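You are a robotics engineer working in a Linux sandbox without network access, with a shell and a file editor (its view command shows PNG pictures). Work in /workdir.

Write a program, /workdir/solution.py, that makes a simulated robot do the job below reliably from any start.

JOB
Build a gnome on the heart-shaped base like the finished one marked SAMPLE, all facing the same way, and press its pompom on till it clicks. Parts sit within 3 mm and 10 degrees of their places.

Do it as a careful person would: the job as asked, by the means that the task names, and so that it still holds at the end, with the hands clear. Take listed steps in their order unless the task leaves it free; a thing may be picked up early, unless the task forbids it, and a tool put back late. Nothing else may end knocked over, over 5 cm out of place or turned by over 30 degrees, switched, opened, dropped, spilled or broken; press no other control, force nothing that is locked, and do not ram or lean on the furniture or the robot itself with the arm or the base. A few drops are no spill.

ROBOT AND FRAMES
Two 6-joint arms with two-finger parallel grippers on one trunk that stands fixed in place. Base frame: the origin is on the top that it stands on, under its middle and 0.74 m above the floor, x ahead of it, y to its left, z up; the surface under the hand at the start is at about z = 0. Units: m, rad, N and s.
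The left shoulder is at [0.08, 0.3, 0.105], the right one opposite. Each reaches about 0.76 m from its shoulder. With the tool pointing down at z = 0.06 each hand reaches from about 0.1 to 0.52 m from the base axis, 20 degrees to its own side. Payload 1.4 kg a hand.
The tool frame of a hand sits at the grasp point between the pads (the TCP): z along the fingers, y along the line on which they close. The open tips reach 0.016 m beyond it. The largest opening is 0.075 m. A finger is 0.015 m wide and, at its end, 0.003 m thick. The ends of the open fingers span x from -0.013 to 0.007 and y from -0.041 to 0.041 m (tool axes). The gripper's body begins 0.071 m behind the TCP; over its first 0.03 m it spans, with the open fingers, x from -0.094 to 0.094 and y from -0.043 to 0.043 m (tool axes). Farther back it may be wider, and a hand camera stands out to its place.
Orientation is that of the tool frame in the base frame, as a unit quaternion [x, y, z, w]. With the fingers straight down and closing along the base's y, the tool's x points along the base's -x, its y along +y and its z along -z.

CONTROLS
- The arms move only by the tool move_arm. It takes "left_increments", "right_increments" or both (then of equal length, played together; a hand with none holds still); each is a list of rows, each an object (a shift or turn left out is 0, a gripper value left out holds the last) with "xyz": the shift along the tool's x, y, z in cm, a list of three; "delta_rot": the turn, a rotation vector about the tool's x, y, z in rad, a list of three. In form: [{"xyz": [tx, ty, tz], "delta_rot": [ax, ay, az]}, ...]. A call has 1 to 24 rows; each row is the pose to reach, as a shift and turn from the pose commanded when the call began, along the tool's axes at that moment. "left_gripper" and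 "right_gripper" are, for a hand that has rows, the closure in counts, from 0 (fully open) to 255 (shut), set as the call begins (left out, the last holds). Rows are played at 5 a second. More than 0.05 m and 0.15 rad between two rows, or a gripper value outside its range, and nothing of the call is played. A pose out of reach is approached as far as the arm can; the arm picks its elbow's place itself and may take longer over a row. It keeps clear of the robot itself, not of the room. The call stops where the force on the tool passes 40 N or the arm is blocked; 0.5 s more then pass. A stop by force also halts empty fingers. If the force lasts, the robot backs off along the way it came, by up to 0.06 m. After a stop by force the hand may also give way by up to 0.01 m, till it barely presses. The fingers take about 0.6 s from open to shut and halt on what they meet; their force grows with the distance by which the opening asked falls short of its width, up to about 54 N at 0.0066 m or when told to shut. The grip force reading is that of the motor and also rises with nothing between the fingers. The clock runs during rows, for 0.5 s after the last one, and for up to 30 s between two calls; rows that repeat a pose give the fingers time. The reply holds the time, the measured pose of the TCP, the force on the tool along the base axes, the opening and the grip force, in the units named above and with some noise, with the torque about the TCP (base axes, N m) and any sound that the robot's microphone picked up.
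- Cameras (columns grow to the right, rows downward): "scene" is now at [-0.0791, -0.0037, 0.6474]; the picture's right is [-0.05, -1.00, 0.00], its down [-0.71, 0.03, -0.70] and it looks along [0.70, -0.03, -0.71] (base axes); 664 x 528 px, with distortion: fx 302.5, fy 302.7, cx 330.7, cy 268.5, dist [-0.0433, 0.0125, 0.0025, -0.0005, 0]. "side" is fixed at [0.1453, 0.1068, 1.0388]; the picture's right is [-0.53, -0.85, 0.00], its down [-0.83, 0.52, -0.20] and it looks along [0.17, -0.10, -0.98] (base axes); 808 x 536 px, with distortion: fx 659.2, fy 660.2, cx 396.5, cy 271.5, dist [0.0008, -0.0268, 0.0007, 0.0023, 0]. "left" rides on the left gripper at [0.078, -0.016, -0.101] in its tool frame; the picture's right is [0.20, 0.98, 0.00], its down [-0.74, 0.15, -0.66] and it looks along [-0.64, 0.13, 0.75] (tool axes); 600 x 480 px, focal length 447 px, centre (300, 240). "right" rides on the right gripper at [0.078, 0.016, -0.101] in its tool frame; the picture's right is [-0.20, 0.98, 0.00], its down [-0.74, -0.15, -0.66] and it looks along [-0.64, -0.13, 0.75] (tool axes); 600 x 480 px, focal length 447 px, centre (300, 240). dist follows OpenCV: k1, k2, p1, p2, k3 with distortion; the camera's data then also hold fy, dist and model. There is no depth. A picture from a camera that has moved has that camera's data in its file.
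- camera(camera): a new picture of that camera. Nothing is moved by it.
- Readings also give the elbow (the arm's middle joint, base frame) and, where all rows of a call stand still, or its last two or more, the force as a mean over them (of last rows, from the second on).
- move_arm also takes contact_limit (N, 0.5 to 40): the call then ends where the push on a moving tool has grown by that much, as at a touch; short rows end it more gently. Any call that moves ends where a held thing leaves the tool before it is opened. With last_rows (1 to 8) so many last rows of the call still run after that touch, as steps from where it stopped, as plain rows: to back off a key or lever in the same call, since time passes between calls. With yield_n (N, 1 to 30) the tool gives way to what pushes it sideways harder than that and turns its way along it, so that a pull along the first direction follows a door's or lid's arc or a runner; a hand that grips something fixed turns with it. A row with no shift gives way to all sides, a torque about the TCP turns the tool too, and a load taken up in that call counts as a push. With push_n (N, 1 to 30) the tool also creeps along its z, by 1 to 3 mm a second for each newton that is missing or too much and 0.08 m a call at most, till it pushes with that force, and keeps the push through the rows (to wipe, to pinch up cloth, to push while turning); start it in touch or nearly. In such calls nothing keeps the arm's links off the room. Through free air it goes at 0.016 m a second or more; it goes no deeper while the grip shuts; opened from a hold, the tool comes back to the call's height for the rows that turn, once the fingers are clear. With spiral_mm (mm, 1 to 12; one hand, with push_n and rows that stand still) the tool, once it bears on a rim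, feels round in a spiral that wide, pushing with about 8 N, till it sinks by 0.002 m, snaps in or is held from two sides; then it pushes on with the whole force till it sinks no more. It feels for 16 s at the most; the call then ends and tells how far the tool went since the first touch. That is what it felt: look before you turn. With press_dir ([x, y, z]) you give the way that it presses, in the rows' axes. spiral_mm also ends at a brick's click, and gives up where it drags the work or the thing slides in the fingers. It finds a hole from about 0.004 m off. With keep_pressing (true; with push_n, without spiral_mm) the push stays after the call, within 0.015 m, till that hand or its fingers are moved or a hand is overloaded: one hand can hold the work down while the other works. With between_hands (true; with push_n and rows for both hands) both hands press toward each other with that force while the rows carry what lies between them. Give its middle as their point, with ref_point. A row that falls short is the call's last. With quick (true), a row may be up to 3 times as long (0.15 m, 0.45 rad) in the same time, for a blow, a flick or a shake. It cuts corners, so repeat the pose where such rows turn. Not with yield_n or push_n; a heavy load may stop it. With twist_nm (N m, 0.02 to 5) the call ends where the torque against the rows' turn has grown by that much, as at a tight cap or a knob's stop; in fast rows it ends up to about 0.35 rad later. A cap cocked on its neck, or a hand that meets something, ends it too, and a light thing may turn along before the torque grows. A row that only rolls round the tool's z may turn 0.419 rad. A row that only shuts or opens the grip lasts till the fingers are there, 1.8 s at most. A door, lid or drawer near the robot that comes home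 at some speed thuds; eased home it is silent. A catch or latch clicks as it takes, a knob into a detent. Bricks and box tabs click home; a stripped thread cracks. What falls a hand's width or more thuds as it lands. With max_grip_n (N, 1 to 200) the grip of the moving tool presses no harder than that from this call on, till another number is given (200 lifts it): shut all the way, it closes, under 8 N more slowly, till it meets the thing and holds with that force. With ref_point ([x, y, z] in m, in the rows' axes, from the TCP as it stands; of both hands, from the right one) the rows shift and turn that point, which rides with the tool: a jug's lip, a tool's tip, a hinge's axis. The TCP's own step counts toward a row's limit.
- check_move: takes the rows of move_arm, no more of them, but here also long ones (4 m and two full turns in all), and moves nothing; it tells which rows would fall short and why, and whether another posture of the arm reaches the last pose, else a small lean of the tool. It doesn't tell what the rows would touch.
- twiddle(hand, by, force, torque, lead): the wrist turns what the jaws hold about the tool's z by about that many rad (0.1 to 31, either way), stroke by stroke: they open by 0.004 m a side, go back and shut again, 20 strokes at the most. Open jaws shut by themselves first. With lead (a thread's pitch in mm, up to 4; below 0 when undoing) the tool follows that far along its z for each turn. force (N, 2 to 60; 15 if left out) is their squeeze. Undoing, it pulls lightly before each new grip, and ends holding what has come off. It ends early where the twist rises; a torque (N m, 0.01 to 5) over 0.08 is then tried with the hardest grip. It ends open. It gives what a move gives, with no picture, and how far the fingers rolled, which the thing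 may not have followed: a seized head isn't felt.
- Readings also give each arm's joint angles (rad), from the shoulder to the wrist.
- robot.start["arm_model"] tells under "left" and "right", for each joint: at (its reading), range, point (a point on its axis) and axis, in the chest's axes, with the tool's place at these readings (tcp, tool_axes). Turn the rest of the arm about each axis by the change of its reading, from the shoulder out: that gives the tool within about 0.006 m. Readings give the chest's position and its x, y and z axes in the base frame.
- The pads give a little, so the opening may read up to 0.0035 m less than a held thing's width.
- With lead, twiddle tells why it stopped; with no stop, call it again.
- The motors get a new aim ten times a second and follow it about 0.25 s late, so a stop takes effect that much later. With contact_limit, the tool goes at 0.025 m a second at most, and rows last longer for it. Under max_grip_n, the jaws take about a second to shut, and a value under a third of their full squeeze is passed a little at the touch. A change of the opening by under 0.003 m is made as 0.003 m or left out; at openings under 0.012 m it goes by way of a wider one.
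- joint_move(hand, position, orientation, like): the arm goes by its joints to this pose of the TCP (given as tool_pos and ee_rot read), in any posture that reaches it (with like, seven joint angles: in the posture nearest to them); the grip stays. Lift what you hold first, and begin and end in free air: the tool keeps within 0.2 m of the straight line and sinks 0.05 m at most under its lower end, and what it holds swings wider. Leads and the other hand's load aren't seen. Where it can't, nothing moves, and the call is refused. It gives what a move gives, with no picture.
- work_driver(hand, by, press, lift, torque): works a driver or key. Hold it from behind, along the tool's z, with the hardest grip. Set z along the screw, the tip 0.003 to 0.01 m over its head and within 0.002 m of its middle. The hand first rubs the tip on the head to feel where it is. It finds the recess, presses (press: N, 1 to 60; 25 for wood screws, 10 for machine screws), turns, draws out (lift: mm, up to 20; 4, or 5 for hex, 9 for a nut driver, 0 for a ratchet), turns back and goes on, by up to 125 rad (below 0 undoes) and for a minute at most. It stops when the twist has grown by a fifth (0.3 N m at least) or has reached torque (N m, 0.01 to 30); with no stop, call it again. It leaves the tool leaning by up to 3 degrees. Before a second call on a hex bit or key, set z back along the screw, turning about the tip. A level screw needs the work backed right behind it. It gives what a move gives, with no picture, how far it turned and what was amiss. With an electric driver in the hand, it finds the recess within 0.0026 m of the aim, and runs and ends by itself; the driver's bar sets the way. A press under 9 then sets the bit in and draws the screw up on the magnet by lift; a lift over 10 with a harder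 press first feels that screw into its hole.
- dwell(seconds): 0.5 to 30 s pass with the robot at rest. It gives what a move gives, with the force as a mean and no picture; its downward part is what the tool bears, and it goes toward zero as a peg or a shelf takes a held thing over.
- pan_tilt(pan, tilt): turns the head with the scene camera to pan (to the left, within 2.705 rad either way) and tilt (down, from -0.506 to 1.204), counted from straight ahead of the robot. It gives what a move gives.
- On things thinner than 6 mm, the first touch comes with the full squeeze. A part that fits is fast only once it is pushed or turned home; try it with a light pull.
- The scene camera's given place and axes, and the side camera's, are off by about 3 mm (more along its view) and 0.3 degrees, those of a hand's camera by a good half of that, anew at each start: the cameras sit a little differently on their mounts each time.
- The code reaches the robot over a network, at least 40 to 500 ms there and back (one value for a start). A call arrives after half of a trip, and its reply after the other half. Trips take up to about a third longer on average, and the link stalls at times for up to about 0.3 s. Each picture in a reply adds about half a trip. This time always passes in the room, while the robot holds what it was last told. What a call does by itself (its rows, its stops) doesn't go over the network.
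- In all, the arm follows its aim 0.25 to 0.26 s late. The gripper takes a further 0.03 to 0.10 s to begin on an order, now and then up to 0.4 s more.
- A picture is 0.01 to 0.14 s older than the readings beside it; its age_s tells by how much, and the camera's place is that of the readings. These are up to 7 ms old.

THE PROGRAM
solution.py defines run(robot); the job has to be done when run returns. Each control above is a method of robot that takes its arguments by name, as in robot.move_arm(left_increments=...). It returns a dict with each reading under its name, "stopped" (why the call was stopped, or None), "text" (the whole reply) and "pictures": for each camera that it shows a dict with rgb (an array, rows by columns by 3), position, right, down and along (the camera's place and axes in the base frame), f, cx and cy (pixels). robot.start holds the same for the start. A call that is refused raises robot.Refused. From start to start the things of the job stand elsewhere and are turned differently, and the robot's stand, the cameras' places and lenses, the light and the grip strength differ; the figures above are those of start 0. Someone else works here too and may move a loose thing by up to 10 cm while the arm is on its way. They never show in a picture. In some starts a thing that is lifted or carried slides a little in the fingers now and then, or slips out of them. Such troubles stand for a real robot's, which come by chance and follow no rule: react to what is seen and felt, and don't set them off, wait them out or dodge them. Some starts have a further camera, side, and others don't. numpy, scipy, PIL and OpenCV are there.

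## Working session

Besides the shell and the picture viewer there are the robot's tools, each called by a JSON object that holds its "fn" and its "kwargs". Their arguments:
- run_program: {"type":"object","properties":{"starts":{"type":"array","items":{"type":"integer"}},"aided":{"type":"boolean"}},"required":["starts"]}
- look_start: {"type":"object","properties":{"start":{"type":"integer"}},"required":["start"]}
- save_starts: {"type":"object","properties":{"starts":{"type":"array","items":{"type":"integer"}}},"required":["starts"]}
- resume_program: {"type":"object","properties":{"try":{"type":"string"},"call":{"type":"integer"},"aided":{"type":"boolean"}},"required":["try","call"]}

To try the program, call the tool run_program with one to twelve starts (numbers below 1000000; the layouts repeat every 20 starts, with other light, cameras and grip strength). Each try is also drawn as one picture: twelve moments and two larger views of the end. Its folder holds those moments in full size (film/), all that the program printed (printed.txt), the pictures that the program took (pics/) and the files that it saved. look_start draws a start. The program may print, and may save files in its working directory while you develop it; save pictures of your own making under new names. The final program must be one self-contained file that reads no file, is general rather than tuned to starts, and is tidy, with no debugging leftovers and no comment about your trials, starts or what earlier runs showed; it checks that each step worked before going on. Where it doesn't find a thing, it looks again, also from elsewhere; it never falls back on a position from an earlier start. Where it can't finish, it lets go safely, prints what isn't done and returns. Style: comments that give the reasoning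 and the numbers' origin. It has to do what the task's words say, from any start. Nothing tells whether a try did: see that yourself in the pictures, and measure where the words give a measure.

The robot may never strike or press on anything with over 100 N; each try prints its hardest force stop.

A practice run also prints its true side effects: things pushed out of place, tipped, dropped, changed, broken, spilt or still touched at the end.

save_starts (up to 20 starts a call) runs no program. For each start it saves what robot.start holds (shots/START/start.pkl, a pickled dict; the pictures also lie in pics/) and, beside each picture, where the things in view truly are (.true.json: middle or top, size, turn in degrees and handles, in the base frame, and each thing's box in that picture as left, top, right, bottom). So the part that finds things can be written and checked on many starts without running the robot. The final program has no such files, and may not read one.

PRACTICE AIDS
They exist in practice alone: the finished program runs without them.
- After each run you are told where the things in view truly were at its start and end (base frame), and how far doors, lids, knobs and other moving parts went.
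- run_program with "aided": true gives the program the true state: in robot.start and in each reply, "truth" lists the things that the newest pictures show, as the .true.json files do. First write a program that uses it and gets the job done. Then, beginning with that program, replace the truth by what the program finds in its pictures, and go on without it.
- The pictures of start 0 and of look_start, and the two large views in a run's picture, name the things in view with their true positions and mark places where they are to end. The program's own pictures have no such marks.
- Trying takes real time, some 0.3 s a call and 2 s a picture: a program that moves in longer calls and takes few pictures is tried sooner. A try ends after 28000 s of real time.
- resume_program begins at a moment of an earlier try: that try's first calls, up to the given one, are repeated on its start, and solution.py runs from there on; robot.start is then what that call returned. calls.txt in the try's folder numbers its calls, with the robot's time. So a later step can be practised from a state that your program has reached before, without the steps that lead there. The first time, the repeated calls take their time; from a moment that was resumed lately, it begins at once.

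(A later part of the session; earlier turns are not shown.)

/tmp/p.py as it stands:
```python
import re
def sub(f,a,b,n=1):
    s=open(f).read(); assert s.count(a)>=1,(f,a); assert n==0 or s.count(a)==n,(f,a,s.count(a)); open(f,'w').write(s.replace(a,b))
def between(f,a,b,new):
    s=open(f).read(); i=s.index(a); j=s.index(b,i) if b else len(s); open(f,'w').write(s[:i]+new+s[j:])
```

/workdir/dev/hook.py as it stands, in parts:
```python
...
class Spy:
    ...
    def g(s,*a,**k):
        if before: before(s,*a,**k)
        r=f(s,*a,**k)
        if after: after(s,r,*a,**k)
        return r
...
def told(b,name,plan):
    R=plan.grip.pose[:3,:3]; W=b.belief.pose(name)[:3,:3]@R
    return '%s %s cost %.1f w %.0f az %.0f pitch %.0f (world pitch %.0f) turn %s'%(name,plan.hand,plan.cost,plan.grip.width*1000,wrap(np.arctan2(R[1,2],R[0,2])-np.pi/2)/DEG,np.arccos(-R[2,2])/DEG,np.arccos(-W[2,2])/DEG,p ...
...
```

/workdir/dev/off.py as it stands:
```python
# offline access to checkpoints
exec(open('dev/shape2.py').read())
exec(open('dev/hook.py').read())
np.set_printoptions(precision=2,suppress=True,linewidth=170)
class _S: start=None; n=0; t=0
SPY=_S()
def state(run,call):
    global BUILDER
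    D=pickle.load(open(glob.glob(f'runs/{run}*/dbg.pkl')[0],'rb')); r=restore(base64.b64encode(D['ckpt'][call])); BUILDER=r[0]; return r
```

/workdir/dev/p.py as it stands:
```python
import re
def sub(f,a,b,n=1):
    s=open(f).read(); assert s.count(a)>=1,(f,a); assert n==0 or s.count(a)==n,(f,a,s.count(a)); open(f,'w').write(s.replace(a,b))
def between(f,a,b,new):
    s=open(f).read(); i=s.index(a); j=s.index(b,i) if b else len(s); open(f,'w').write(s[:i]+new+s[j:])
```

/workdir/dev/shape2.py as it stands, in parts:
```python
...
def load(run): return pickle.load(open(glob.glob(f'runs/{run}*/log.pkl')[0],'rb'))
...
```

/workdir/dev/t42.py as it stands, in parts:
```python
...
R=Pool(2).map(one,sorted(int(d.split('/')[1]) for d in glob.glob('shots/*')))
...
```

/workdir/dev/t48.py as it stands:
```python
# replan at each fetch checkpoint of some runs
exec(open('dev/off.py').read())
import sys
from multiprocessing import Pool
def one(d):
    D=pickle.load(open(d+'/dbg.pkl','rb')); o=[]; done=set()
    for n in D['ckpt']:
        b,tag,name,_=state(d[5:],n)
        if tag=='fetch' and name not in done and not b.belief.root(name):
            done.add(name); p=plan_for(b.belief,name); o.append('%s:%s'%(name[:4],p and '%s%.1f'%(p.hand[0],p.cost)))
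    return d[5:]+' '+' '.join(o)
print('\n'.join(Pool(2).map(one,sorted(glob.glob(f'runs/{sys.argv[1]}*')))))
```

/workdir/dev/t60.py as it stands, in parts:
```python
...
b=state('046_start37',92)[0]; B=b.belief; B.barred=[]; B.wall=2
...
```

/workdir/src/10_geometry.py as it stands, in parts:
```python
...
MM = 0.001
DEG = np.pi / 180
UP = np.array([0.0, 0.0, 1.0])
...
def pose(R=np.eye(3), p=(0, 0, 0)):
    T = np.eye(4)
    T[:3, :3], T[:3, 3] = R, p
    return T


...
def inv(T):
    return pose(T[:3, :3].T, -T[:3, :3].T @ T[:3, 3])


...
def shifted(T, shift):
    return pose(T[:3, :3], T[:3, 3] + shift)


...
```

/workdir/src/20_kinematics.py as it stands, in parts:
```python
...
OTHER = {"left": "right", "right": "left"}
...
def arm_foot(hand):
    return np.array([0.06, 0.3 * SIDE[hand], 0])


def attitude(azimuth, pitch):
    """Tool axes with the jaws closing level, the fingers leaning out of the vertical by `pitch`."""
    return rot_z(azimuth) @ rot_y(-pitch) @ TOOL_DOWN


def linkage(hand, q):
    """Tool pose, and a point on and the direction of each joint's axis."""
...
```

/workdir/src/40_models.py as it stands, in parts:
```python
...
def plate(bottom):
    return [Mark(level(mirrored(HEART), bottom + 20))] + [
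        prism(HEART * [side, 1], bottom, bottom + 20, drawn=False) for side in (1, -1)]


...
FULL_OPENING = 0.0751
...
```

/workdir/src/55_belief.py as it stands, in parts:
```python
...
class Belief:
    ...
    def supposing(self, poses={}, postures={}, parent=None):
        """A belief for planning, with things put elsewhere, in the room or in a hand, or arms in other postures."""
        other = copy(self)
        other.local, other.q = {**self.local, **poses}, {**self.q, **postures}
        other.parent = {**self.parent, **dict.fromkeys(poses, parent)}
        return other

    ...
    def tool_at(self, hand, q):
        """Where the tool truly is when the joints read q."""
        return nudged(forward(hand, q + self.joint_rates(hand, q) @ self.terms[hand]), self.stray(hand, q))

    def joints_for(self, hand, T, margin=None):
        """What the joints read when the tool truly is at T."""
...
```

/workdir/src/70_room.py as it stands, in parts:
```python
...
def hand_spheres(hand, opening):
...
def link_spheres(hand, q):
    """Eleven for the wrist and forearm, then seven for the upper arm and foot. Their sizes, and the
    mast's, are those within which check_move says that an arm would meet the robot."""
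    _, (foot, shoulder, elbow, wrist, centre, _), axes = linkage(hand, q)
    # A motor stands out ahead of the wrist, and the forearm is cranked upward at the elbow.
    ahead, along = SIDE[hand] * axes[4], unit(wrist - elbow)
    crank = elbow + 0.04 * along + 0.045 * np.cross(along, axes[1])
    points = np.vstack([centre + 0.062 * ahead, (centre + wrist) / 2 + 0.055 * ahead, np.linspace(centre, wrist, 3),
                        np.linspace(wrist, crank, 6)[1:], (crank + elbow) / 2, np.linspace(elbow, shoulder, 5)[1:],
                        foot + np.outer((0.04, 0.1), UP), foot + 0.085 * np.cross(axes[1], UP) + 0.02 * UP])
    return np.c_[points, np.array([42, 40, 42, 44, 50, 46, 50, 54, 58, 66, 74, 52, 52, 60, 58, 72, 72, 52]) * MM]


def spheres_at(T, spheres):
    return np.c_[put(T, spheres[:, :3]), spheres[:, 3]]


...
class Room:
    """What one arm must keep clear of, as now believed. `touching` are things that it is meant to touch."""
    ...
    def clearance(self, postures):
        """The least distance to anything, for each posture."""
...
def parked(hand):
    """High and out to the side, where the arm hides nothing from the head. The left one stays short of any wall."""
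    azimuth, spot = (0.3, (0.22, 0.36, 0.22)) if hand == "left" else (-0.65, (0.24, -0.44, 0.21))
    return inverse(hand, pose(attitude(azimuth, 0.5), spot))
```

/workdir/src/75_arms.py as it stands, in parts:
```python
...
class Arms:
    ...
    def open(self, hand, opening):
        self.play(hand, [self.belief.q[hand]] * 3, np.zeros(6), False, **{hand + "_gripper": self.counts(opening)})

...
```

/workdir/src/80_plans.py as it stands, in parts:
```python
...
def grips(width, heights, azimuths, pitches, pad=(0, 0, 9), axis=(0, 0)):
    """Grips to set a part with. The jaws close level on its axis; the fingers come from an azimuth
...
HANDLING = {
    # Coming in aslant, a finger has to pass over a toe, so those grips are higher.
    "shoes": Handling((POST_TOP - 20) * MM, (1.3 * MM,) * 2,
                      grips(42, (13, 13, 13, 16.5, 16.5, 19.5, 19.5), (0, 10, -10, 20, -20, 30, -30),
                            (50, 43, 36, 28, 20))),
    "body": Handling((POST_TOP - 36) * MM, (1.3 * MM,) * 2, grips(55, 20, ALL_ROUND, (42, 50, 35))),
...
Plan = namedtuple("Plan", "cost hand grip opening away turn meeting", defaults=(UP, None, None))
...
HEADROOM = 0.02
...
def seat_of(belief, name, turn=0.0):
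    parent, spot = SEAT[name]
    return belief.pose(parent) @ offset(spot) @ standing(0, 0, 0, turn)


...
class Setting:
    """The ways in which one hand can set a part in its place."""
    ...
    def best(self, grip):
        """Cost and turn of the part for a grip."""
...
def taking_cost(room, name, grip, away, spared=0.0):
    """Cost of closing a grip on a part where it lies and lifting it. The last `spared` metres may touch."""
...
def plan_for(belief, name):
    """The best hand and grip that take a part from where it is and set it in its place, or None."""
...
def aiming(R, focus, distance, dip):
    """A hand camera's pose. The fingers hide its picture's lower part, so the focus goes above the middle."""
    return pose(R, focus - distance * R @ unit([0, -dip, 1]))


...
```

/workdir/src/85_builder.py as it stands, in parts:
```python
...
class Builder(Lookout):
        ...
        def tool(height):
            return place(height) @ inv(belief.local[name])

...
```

```bash
cd /workdir && cat > /tmp/e.py <<'E'
exec(open('dev/p.py').read())
f='src/70_room.py'
sub(f,'''foot + np.outer((0.04, 0.1), UP), foot + 0.085 * np.cross(axes[1], UP) + 0.02 * UP])
    return np.c_[points, np.array([42, 40, 42, 44, 50, 46, 50, 54, 58, 66, 74, 52, 52, 60, 58, 72, 72, 52]) * MM]''','''foot + [[0, 0, 0.1], [0, 0, 0.05], [0, 0.07, 0], [0, -0.07, 0]]])
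    return np.c_[points, np.array([42, 40, 42, 44, 50, 46, 50, 54, 58, 66, 74, 50, 50, 55, 54, 62, 62, 62, 62]) * MM]''')
sub(f,'then seven for the upper arm and foot.','then eight for the upper arm, the foot and its plate.')
sub(f,'''    """Eleven for the wrist and forearm, then eight for the upper arm, the foot and its plate. Their sizes, and the
    mast's, are those within which check_move says that an arm would meet the robot."""''','''    """Eleven for the wrist and forearm, then eight for the upper arm, the foot and its plate.

    Their sizes, and the mast's, are those within which check_move says that an arm would meet the robot.
    """''')
E
python3 /tmp/e.py; python3 dev/t60.py;  OMP_NUM_THREADS=1 python3 dev/t48.py 046
```

```text
arms 676 [-64.00 -41.00 -24.00 -12.00  -6.00  -2.00   9.00]
mast 206 [-61.00 -43.00 -29.00 -15.00 -11.00  -6.00   8.00]
own 118 [-38.00 -20.00 -11.00  -5.00   4.00   5.00   7.00]
right 4 own 6 at [ 25.00 109.00  48.00] 0.0004 [ 83.00 -19.00 135.00  66.00  90.00  29.00] lowest [-33.82 164.64  47.02   0.40]
left 7 own 6 at [ 16.00 104.00  58.00] 0.0004 [-81.00 -19.00 133.00  69.00  91.00 -38.00] lowest [-31.51 170.11  55.06   0.40]
left 5 own 6 at [ -7.00 113.00  51.00] 0.0004 [-79.00 -21.00 136.00  67.00  94.00 -63.00] lowest [-28.39 190.69  50.77   0.40]
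right 8 own 6 at [39.00 92.00 55.00] 0.0004 [ 82.00 -18.00 135.00  71.00  93.00 -63.00] lowest [ 85.25 157.61  46.92   0.40]
left 6 own 7 at [ -25.00 -113.00   49.00] 0.0014399999999999999 [ 67.00 -20.00 148.00  55.00  46.00 -82.00] lowest [  -8.02 -201.86    5.94    0.40]
right 4 own 7 at [ -23.00 -105.00   51.00] 0.0004 [-122.00  -14.00  134.00   68.00   82.00   48.00] lowest [ -20.35 -186.30   48.85    0.40]
046_start37 shoe:l2.9 body:r0.0
046_start49 shoe:l2.4 body:l0.4 bear:l0.3 nose:l0.4 stak:r0.4 hat:r1.2 pomp:l0.5
046_start50 shoe:l2.2 body:r0.2 bear:l1.1
046_start51 shoe:l0.9 body:r0.1 bear:l0.3 nose:l1.2 stak:r0.1 hat:r1.1 pomp:r0.5
046_start52 shoe:l1.5 body:r0.1 bear:l0.8 nose:r0.4 stak:r0.1 hat:r0.9 pomp:r0.5
046_start53 shoe:l1.2 body:l0.4 bear:l0.4 nose:r0.4 stak:r0.2 hat:r1.0 pomp:l0.5
046_start54 shoe:l1.0 body:l0.2 bear:l0.3 nose:l1.1 stak:r0.5 hat:r1.4 pomp:l0.5
046_start55 shoe:l3.6
046_start56 shoe:l3.2 body:r0.4 bear:l3.5 nose:r0.3 stak:r0.1 hat:r0.9 pomp:r0.5
046_start57 shoe:l3.2 body:r0.1 bear:l0.6 nose:r0.7 stak:r0.1 hat:r0.9 pomp:r0.8
046_start58 shoe:l2.0 body:r0.4 bear:l1.1 nose:l1.2 stak:r0.4 hat:r0.8 pomp:r0.7
046_start59 shoe:l2.8 body:r0.4 bear:l0.5 nose:r0.4 stak:r0.1 hat:r0.9 pomp:r0.7
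```

```bash
cd /workdir && cat > dev/t61.py <<'E'
exec(open('dev/off.py').read())
for run,k in (('046_start37',1),('046_start49',4),('046_start55',3),('046_start59',4)):
  D=pickle.load(open(f'runs/{run}/dbg.pkl','rb'))
  n=[n for n in D['ckpt'] if state(run,n)[1:3]==('fetch','shoes')][0]; b=state(run,n)[0]; B=b.belief
  S=Setting(B,'shoes','left'); R=Room(B.supposing(postures={'right':parked('right')}),'left',.072); g=HANDLING['shoes'].grips[[0,5,10,15,20][k]]
  print(run,told(b,'shoes',plan_for(B,'shoes')),'| old:',told(b,'shoes',Plan(0,'left',g,0)),taking_cost(R,'shoes',g,UP),S.best(g)[0])
  for z in (0,.02,.04):
    q=B.joints_for('left',shifted(B.pose('shoes')@g.pose,z*UP)); H=np.vstack([spheres_at(B.tool_at('left',q),hand_spheres('left',.072)),link_spheres('left',q)[:5]]); L=link_spheres('left',q)[11:]; d=cdist(H[:,:3],L[:,:3])-H[:,3:]-L[:,3]; i,j=np.unravel_index(d.argmin(),d.shape); print('  ',round(d.min()*1000),i-len(H),j,q/DEG,R.clearance([q])*1000)
E
python3 dev/t61.py
```

```text
046_start37 shoes left cost 2.9 w 42 az 20 pitch 50 (world pitch 50) turn 0.0 | old: shoes left cost 0.0 w 42 az 10 pitch 50 (world pitch 50) turn None inf 1.1027725204770826
   -13 -9 7 [ 35.36 -52.61 162.95  27.68 123.15  35.86] [-12.78]
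   0 -9 7 [ 35.26 -53.33 158.51  32.80 123.09  35.76] [0.07]
   9 -9 3 [ 35.16 -53.35 153.97  37.31 123.03  35.68] [9.20]
046_start49 shoes left cost 2.4 w 42 az -30 pitch 50 (world pitch 50) turn 0.0 | old: shoes left cost 0.0 w 42 az -20 pitch 50 (world pitch 50) turn None inf 0.9649349831702188
   -13 -9 6 [-44.61 -40.68 158.00  32.94  47.35 -58.11] [-13.01]
   1 -9 6 [-44.54 -42.08 153.79  38.49  47.38 -58.02] [0.52]
   11 -9 3 [-44.47 -42.75 149.42  43.48  47.41 -57.94] [10.55]
046_start55 shoes left cost 3.6 w 42 az -30 pitch 36 (world pitch 36) turn 0.0 | old: shoes left cost 0.0 w 42 az 20 pitch 50 (world pitch 50) turn None inf 2.0963460378279253
   0 -9 7 [ 27.65 -49.88 163.50  24.99 117.86  29.76] [-0.44]
   12 -9 7 [ 27.61 -50.85 159.11  30.33 117.83  29.72] [11.51]
   13 -9 3 [ 27.56 -51.09 154.61  35.05 117.80  29.68] [13.11]
046_start59 shoes left cost 2.8 w 42 az -20 pitch 36 (world pitch 36) turn 0.0 | old: shoes left cost 0.0 w 42 az -20 pitch 50 (world pitch 50) turn None inf 1.2145579021059651
   -15 -9 6 [-47.76 -41.89 157.47  34.69  44.57 -60.93] [-14.63]
   -1 -9 6 [-47.74 -43.16 153.22  40.19  44.57 -60.90] [-0.62]
   7 -9 3 [-47.72 -43.74 148.82  45.14  44.58 -60.88] [7.14]
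```

```bash
cd /workdir && sed -i 's/50, 50, 55, 54, 62, 62, 62, 62\]/50, 50, 55, 54, 62, 62, 44, 44]/' src/70_room.py && python3 dev/t60.py | head -3;  OMP_NUM_THREADS=1 python3 dev/t48.py 046 | cut -c1-24 | tr '\n' ' '; cat > dev/t63.py <<'E'
exec(open('dev/off.py').read())
import collections
for run,name in (('046_start50','beard'),('046_start55','shoes'),('046_start37','shoes')):
    D=pickle.load(open(f'runs/{run}/dbg.pkl','rb')); n=[n for n in D['ckpt'] if state(run,n)[1:3]==('insert',name)][0]; b=state(run,n)[0]; B=b.belief; B.barred=[]
    p=plan_for(B,name); h=p.hand; w=OTHER[h]; e=HANDLING[name].entry; tool=lambda z:shifted(seat_of(B,name,p.turn),z*UP)@inv(B.local[name])
    low=B.joints_for(h,tool(0)); B.q[h]=B.joints_for(h,tool(e+HEADROOM)); focus=shifted(seat_of(B,name),e*UP)[:3,3]; mount=B.local[w+' camera']; plane=np.arctan2(*(focus-arm_foot(w))[1::-1])
    print(run,'focus',focus,'plane',plane/DEG,'q',low/DEG,'wrist',linkage(h,low)[1][4])
    rooms=[Room(B,w,FULL_OPENING,other_q=q) for q in (B.q[h],low)]; free=Room(B,w,FULL_OPENING,other_q=parked(h))
    for pitch in (-10,3,15,28,40,52,64,76):
        s=''
        for az in range(-108,109,12):
            best=-99
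            for d,dip in product((.21,.25,.29,.34,.39),(.1,.3,-.1)):
                T=aiming(attitude(plane+az*DEG,pitch*DEG)@mount[:3,:3],focus,d,dip)@inv(mount); q=B.joints_for(w,T,.08)
                if q is not None and T[2,3]>.06: best=max(best,min(r.clearance([q])[0] for r in rooms)*1000)
            s+='%4d'%best if best>-99 else '   .'
        print('%3d'%pitch,s)
E
python3 dev/t63.py
```

```text
arms 676 [-64.00 -41.00 -24.00 -12.00  -6.00  -2.00   9.00]
mast 206 [-61.00 -43.00 -29.00 -15.00 -11.00  -6.00  17.00]
own 118 [-38.00 -20.00 -10.00   4.00  15.00  19.00  21.00]
046_start37 shoe:l2.1 bo 046_start49 shoe:l1.8 bo 046_start50 shoe:l2.2 bo 046_start51 shoe:l0.9 bo 046_start52 shoe:l1.5 bo 046_start53 shoe:l1.2 bo 046_start54 shoe:l1.0 bo 046_start55 shoe:l2.7 046_start56 shoe:l3.2 bo 046_start57 shoe:l2.2 bo 046_start58 shoe:l2.0 bo 046_start59 shoe:l2.3 bo 046_start50 focus [ 0.27 -0.10  0.13] plane 42.8574013404228 q [ 71.25  28.44  75.93  60.41 130.53  62.06] wrist [ 0.19 -0.10  0.26]
-10    .   .   .   .   .   .   .   .   .   .   .   .   .   .   .   .   .   .   .
  3    .   .   .   .   .   .   .   .   .   .   .   .   .   .   .   .   .   .   .
 15    .   .   . -91 -93 -70 -69 -69 -54 -56 -58 -60 -49 -56 -53 -48   .   .   .
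 28    .   .   . -90 -81 -34 -34 -29 -25 -25 -23 -18  -9 -25 -15 -34   .   .   .
 40    .   .   .   . -49 -33 -18  19 -17 -15 -12   0  24   3   5 -31   .   .   .
 52    .   .   .   . -30 -30 -26  11 -13   7   8 -10  14  23 -13   .   .   .   .
 64    .   .   .   . -36 -36 -26  -5  -8 -24 -12   5  23  -1   .   .   .   .   .
 76    .   .   .   .   . -38 -36 -19 -23   . -14  10  -3  -6   .   .   .   .   .
046_start55 focus [ 0.28 -0.05  0.13] plane 48.4134283426476 q [ 70.93  29.23  91.83  55.95 136.97  86.68] wrist [ 0.19 -0.07  0.19]
-10    .   .   .   .   .   .   .   .   .   .   .   .   .   .   .   .   .   .   .
  3    .   .   .   .   .   .   .   .   .   .   .   .   .   .   .   .   .   .   .
 15    .   .   .   . -94 -64 -66 -66 -59 -57 -57 -53 -51 -45 -52 -44   .   .   .
 28    .   .   . -91 -85 -56 -12  -8  -2   0  -2   9 -21  -7 -23 -36   .   .   .
 40    .   .   . -96 -60 -48 -31  11  16   3   5  11  40   7 -11 -18   .   .   .
 52    .   .   . -84 -40 -40 -24  12  25  16  15  -4  20  15   0   .   .   .   .
 64    .   .   .   . -52 -26 -25  24   2 -25 -24   9  14   0 -15   .   .   .   .
 76    .   .   .   .   . -42 -28  13   4 -22 -19  18  -6 -14   .   .   .   .   .
046_start37 focus [ 0.28 -0.07  0.13] plane 45.414860861935374 q [ 72.60  26.12  96.53  36.91 135.15  67.82] wrist [ 0.18 -0.08  0.19]
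-10    .   .   .   .   .   .   .   .   .   .   .   .   .   .   .   .   .   .   .
  3    .   .   .   .   .   .   . -74 -73 -67 -63 -64   .   .   .   .   .   .   .
 15    .   .   . -77 -73 -60 -60 -64 -58 -60 -45 -55 -49 -37 -49 -42   .   .   .
 28    .   .   . -95 -88 -69 -63  -7   3   4   3 -20  -7   7  -9 -31   .   .   .
 40    .   .   . -98 -71 -42 -32   8  13  17  11  -6   7  17   2  -7   .   .   .
 52    .   .   . -95 -44 -44 -18  12  -8  15 -12  10  24  17  18   .   .   .   .
 64    .   .   .   . -63 -29 -27   5   7 -20 -24   1   1  20  -7   .   .   .   .
 76    .   .   .   .   . -45 -31  -6 -18 -28 -15   5 -12 -18   .   .   .   .   .
```

```bash
cd /workdir && ls src dev bak && wc -l src/*
```

```text
bak:
src028
src035
src037
src038
src045

dev:
a1.py
a2.py
a3.py
a4.py
a5.py
a6.py
a7.py
bd.pkl
bd2.pkl
c1.py
c2.py
c3.py
c4.py
c5.py
c6.py
c7.py
cal.pkl
cams.pkl
crop.py
dr.py
e1.py
e10.py
e11.py
e2.py
e3.py
e4.py
e5.py
e6.py
e7.py
e8.py
e9.py
ev.sh
final.py
first.py
ho0.pkl
ho1.pkl
ho2.pkl
hook.py
kin0.py
lag.pkl
lagdata.py
lg.sh
lib0.py
lies.pkl
m1.py
m2.py
mk.py
mont.py
mv.py
mvs.py
off.py
ov.py
p.py
par_left.pkl
par_right.pkl
r1.py
reach.py
recall.py
refit.py
rp.py
s_a.py
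s_drop.py
s_on.py
s_probe.py
shape.py
shape2.py
sheet.py
slides.py
sm.py
t1.py
t10.py
t11.py
t12.py
t13.py
t14.py
t15.py
t16.py
t17.py
t18.py
t19.py
t2.py
t20.py
t21.py
t22.py
t23.py
t24.py
t25.py
t26.py
t27.py
t28.py
t29.py
t3.py
t30.py
t31.py
t32.py
t33.py
t34.py
t35.py
t36.py
t37.py
t38.py
t4.py
t40.py
t41.py
t42.py
t43.py
t44.py
t45.py
t46.py
t47.py
t48.py
t5.py
t50.py
t51.py
t52.py
t53.py
t54.py
t55.py
t56.py
t57.py
t58.py
t59.py
t6.py
t60.py
t61.py
t62.py
t63.py
t7.py
t8.py
t9.py
tab.py
vis0.py
walls.py
wide.py

src:
00_header.py
10_geometry.py
20_kinematics.py
30_solids.py
40_models.py
50_edges.py
55_belief.py
60_search.py
65_fallen.py
70_room.py
75_arms.py
80_plans.py
82_regrip.py
84_lookout.py
85_builder.py
90_run.py
    12 src/00_header.py
   137 src/10_geometry.py
    86 src/20_kinematics.py
   108 src/30_solids.py
   114 src/40_models.py
   217 src/50_edges.py
   315 src/55_belief.py
   158 src/60_search.py
   110 src/65_fallen.py
   138 src/70_room.py
   226 src/75_arms.py
   293 src/80_plans.py
   171 src/82_regrip.py
   225 src/84_lookout.py
   306 src/85_builder.py
    11 src/90_run.py
  2627 total
```

```bash
cd /workdir && cat src/84_lookout.py && cat dev/t63.py dev/t59.py
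```

```text
# ---------------------------------------------------------------- looking

# How far a thing may be off without notice: sliding in the fingers, standing free, or seated.
SLIDE = sigmas(3, 5)
NUDGE = sigmas((4, 4, 0.1), (0.05, 0.05, 4))
RATTLE = sigmas((0.4, 0.4, 4), (1, 1, 2))
# Pan and tilt of the head. The first view holds the whole table; the others are for looking again.
HEAD_VIEWS = ((-0.08, 0.9), (-0.5, 0.95), (0.35, 0.95), (0, 1.15), (-0.1, 0.7))


class Lookout:
    """Keeps the belief true by the cameras, and finds what is not where it was."""

    def __init__(self, robot):
        self.robot, self.belief = robot, Belief(robot.start)
        self.arms = Arms(robot, self.belief)
        self.latest = {hand: Picture(robot.start["pictures"][hand]) for hand in SIDE}
        self.head_view, self.first_colours, self.acquainted, self.vain_searches = None, None, False, 0
        # Parts that are in place, that have yet to be seen again, and that were not where they should be.
        self.seated, self.unsure, self.lost = set(), set(SEAT), set()

    def picture(self, camera):
        return Picture(self.robot.camera(camera=camera)["pictures"][camera])

    def leeway(self, name):
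        if name in self.seated:
            return RATTLE
        return SLIDE if self.belief.parent[name] in SIDE or name in self.belief.fallen else NUDGE

    def look(self, hand, *wanted):
        """Learn from a hand's camera. Gives the things that it shows where they are now believed."""
        belief, camera = self.belief, hand + " camera"
        picture = self.latest[hand] = self.picture(hand)
        if not belief.held(hand):
            belief.see(picture, camera, hand + " fingers")
        leeways = {name: self.leeway(name) for name in belief.things() if name != "stray"}
        seen = belief.see_all(picture, camera, leeways, wanted)
        self.unsure -= seen
        return seen

    def view(self, hand, name):
        return View(self.latest[hand], self.belief.pose(hand + " camera"), self.belief.screens(name))

    def expect(self, hand, name):
        if name not in self.look(hand, name):
            self.lost.add(name)
            raise Trouble(f"the {hand} camera doesn't show the {name} where it should be")

    def watch(self, hand, names, focus, besides=(), others=(), near=None):
        """Bring an empty hand's camera to a view of some things, if possible one close to the posture `near`."""
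        belief = self.belief
        near, room = belief.q[hand] if near is None else near, Room(belief, hand)
        views = viewpoints(belief, self.latest[hand], hand, names, focus, besides, others)
        views.sort(key=lambda view: 3 * room.sweep(view[1], near) - view[0])
        return any(self.arms.travel(hand, q, FULL_OPENING) for _, q in views[:6])

    def look_round(self, name, focus, count, besides=()):
        """Look at a thing from one new side after another. Yields the hand whose camera has just looked."""
        belief = self.belief
        hands = sorted((hand for hand in SIDE if not belief.held(hand)), key=lambda hand: norm(focus - arm_foot(hand)))
        for _ in range(count):
            hand = next((hand for hand in hands if self.watch(hand, [name], focus, besides)), None)
            if hand is None:
                return
            self.look(hand, name)
            besides = [*besides, belief.pose(hand + " camera")[:3, 3]]
            yield hand

    def head_pictures(self):
        """Pictures from the head in one view after another, with the arms out of the way."""
        for view in HEAD_VIEWS:
            for hand in SIDE:
                self.arms.park(hand)
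            if view != self.head_view:
                self.robot.pan_tilt(pan=view[0], tilt=view[1])
            picture = self.picture("scene")
            if view != self.head_view:
                self.belief.place("scene camera", None, picture.told, sigmas(4, 0.35))
            self.head_view = view
            yield picture

    def search(self, picture, camera, name):
        """After a search in vain the colours may be farther off."""
        before = self.first_colours.get(self.head_view) if name in SEAT and camera == "scene camera" else None
        return Search(self.belief, picture, camera, name, 1.4 ** (self.vain_searches % 3), before)

    def locate(self, picture, name):
        """Find a board, the base or the sample in the head's picture: where it was, or else anywhere."""
        belief = self.belief
        if name in belief.local and belief.see(picture, "scene camera", name, NUDGE):
            return True
        T = self.search(picture, "scene camera", name).best()
        if T is None:
            return False
        for part, (board, spot) in STOCK.items():
            if board == name and name not in belief.local:
                belief.place(part, board, offset(spot), sigmas((1, 1, 0.2), (0.1, 0.1, 1)))
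        belief.sight(name, "scene camera", T, sigmas((3, 3, 0.2), (0.05, 0.05, 4)))
        belief.see(picture, "scene camera", name)
        return True

    def survey(self):
        belief, missing = self.belief, FIXTURES
        for picture in self.head_pictures():
            missing = [name for name in missing if not self.locate(picture, name)]
            if self.first_colours is None and "beard board" not in missing:
                belief.wall = find_wall(belief, picture)
                self.first_colours = {self.head_view: self.search(picture, "scene camera", "base").colours}
            if not missing:
                return
        self.vain_searches += 1
        raise Trouble(f"the {' and the '.join(missing)} can't be found")

    def acquaint(self):
        """Show each hand's camera some large things, from which the errors of its arm are first learnt."""
        for hand, names in (("left", ["beard board", "body", "shoes"]), ("right", ["hat board", "hat", "pompom"]),
                            ("right", ["sample"])):
            if self.watch(hand, names, self.belief.pose(names[0])[:3, 3] + 0.03 * UP):
                self.expect(hand, names[0])
        self.acquainted = True

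    def sits(self, name):
        """Whether a part is in its place. The job allows 3 mm and 10 degrees; a ball's lean hardly shows."""
        T, centre = inv(seat_of(self.belief, name)) @ self.belief.pose(name), BALL_HEIGHT.get(name, 0) * MM * UP
        return (norm(put(T, centre) - centre) < 2.8 * MM and tilt_of(T) < (20 if name in BALL_HEIGHT else 8) * DEG
                and (name in ROUND or abs(yaw_of(T)) < 8 * DEG))

    def review(self):
        """Look at each part that is in doubt, from a second side if need be, and find those that are lost."""
        for name in SEAT:
            if name in self.unsure - self.lost:
                focus = put(self.belief.pose(name), CORES[name][0])
                if not any(name not in self.unsure for _ in self.look_round(name, focus, 2)):
                    self.lost.add(name)
        for name in SEAT:
            if name in self.lost:
                self.find(name)

    def sightings(self, name, poses):
        """Lines of sight (from, to) along which something has a part's colour; the hands look behind things."""
        belief = self.belief
        for picture in self.head_pictures():
            search = self.search(picture, "scene camera", name)
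            spots = search.blobs(poses)
            # In its stock or its place a part hardly stands out from what holds it, so those are tried in any case.
            spots[1:1] = [put(T, CORES[name][0]) for T in poses]
            yield from ((search.eye[:3, 3], spot) for spot in spots)
        for thing in FIXTURES:
            for hand in self.look_round(thing, belief.pose(thing)[:3, 3], 2):
                search = self.search(self.latest[hand], hand + " camera", name)
                yield from ((search.eye[:3, 3], spot) for spot in search.blobs(poses)[:1])

    def find(self, name):
        """Find a lost part, however it lies. It may also have dropped back into its stock, or into its place."""
        belief, tried = self.belief, []
        belief.remove(name)
        self.seated.discard(name)
        poses = [belief.pose(parent) @ offset(spot) for parent, spot in (STOCK[name], SEAT[name])
                 if parent in self.seated or parent in FIXTURES]
        for origin, spot in self.sightings(name, poses):
            if all(norm(spot - other) > 0.02 for other in tried):
                tried.append(spot)
                if self.identify(name, origin, spot, poses):
                    self.lost.discard(name)
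                    self.unsure.discard(name)
                    return
        self.vain_searches += 1
        raise Trouble(f"the {name} can't be found")

    def identify(self, name, origin, spot, poses):
        """Look closely at something seen along a line. If it is the part, learn how it lies."""
        belief, views = self.belief, []
        belief.place("stray", None, pose(p=spot - 0.012 * UP), np.zeros(6))
        for hand in self.look_round("stray", spot, 3, [origin]):
            views.append(self.view(hand, "stray"))
            if len(views) > 1:
                quality, fits = how_it_lies(belief, name, origin, spot, views, poses)
                # False fits reach 0.4. One that is only a little better needs the third view.
                if quality > (0.58 if len(views) == 2 else 0.47):
                    break
        else:
            return False
        belief.remove("stray")
        belief.place(name, hand + " camera", inv(views[-1].eye) @ fits[-1], sigmas(1, 2))
        belief.hang(name, None)
        belief.fallen.add(name)
        if name in SPINS:
            belief.suspect(name)
            belief.spins[name] += sum(spin_evidence(name, T, view) for T, view in zip(fits, views))
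            self.decide(name)
        # A flat part's height matters to the grip, and what it lies on tells that best.
        points = put(belief.pose(name), np.vstack([piece.points for piece in belief.model(name)]))
        afloat = (points[:, 2] - ground(belief, points[:, :2])).min()
        belief.local[name] = shifted(belief.local[name], -afloat * (abs(afloat) < 0.002) * UP)
        return True

    def decide(self, name, margin=SURE):
        """Settle a part's spin if the evidence on it is clear."""
        spin, lead = likeliest_spin(name, self.belief.spins[name])
        if lead >= margin:
            self.belief.respin(name, spin)
        return lead >= margin

    def examine(self, name):
        """Show a held part to the other hand's camera, from side after side, till its spin is clear."""
        belief, holder = self.belief, self.belief.root(name)
        watcher = OTHER[holder]
        for count in range(6):
            posture, tool = showing(belief, self.latest[watcher], name)
            if posture is None:
                break
            self.arms.meet(holder, posture, tool, FULL_OPENING)
            # The holder's own camera has always the same view.
            for hand in (watcher,) if count else (holder, watcher):
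                if name in self.look(hand, name):
                    belief.spins[name] += spin_evidence(name, belief.pose(name), self.view(hand, name))
            if self.decide(name):
                break
        # What never shows lies under a finger; the likeliest spin then says so.
        if name in belief.spins:
            self.decide(name, 0)
        self.look(watcher, name)
        self.arms.park(watcher)


exec(open('dev/off.py').read())
import collections
for run,name in (('046_start50','beard'),('046_start55','shoes'),('046_start37','shoes')):
    D=pickle.load(open(f'runs/{run}/dbg.pkl','rb')); n=[n for n in D['ckpt'] if state(run,n)[1:3]==('insert',name)][0]; b=state(run,n)[0]; B=b.belief; B.barred=[]
    p=plan_for(B,name); h=p.hand; w=OTHER[h]; e=HANDLING[name].entry; tool=lambda z:shifted(seat_of(B,name,p.turn),z*UP)@inv(B.local[name])
    low=B.joints_for(h,tool(0)); B.q[h]=B.joints_for(h,tool(e+HEADROOM)); focus=shifted(seat_of(B,name),e*UP)[:3,3]; mount=B.local[w+' camera']; plane=np.arctan2(*(focus-arm_foot(w))[1::-1])
    print(run,'focus',focus,'plane',plane/DEG,'q',low/DEG,'wrist',linkage(h,low)[1][4])
    rooms=[Room(B,w,FULL_OPENING,other_q=q) for q in (B.q[h],low)]; free=Room(B,w,FULL_OPENING,other_q=parked(h))
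    for pitch in (-10,3,15,28,40,52,64,76):
        s=''
        for az in range(-108,109,12):
            best=-99
            for d,dip in product((.21,.25,.29,.34,.39),(.1,.3,-.1)):
                T=aiming(attitude(plane+az*DEG,pitch*DEG)@mount[:3,:3],focus,d,dip)@inv(mount); q=B.joints_for(w,T,.08)
                if q is not None and T[2,3]>.06: best=max(best,min(r.clearance([q])[0] for r in rooms)*1000)
            s+='%4d'%best if best>-99 else '   .'
        print('%3d'%pitch,s)
# how many viewpoints has the watcher at each insert checkpoint
exec(open('dev/off.py').read())
import sys
from multiprocessing import Pool
def one(d):
    D=pickle.load(open(d+'/dbg.pkl','rb')); o=[]; done=set()
    for n in D['ckpt']:
        b,tag,name,_=state(d[5:],n); B=b.belief
        if tag=='insert' and name not in done:
            done.add(name); B.barred=[]; p=plan_for(B,name)
            if p is None: o.append(name[:4]+':noplan'); continue
            h=p.hand; e=HANDLING[name].entry; tool=lambda z:shifted(seat_of(B,name,p.turn),z*UP)@inv(B.local[name])
            low=B.joints_for(h,tool(0)); hov=B.supposing(postures={h:B.joints_for(h,tool(e))}); B.q[h]=B.joints_for(h,tool(e+HEADROOM))
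            V=viewpoints(B,b.latest['left'],OTHER[h],[name,SEAT[name][0]],shifted(seat_of(B,name),e*UP)[:3,3],[hov.pose(h+' camera')[:3,3]],[low])
            o.append('%s:%s%d/%.1f'%(name[:4],h[0],len(V),max([v[0] for v in V]+[0])))
    return d[9:]+' '+' '.join(o)
print('\n'.join(Pool(2).map(one,[d for a in sys.argv[1:] for d in sorted(glob.glob(f'runs/{a}*'))])))
```

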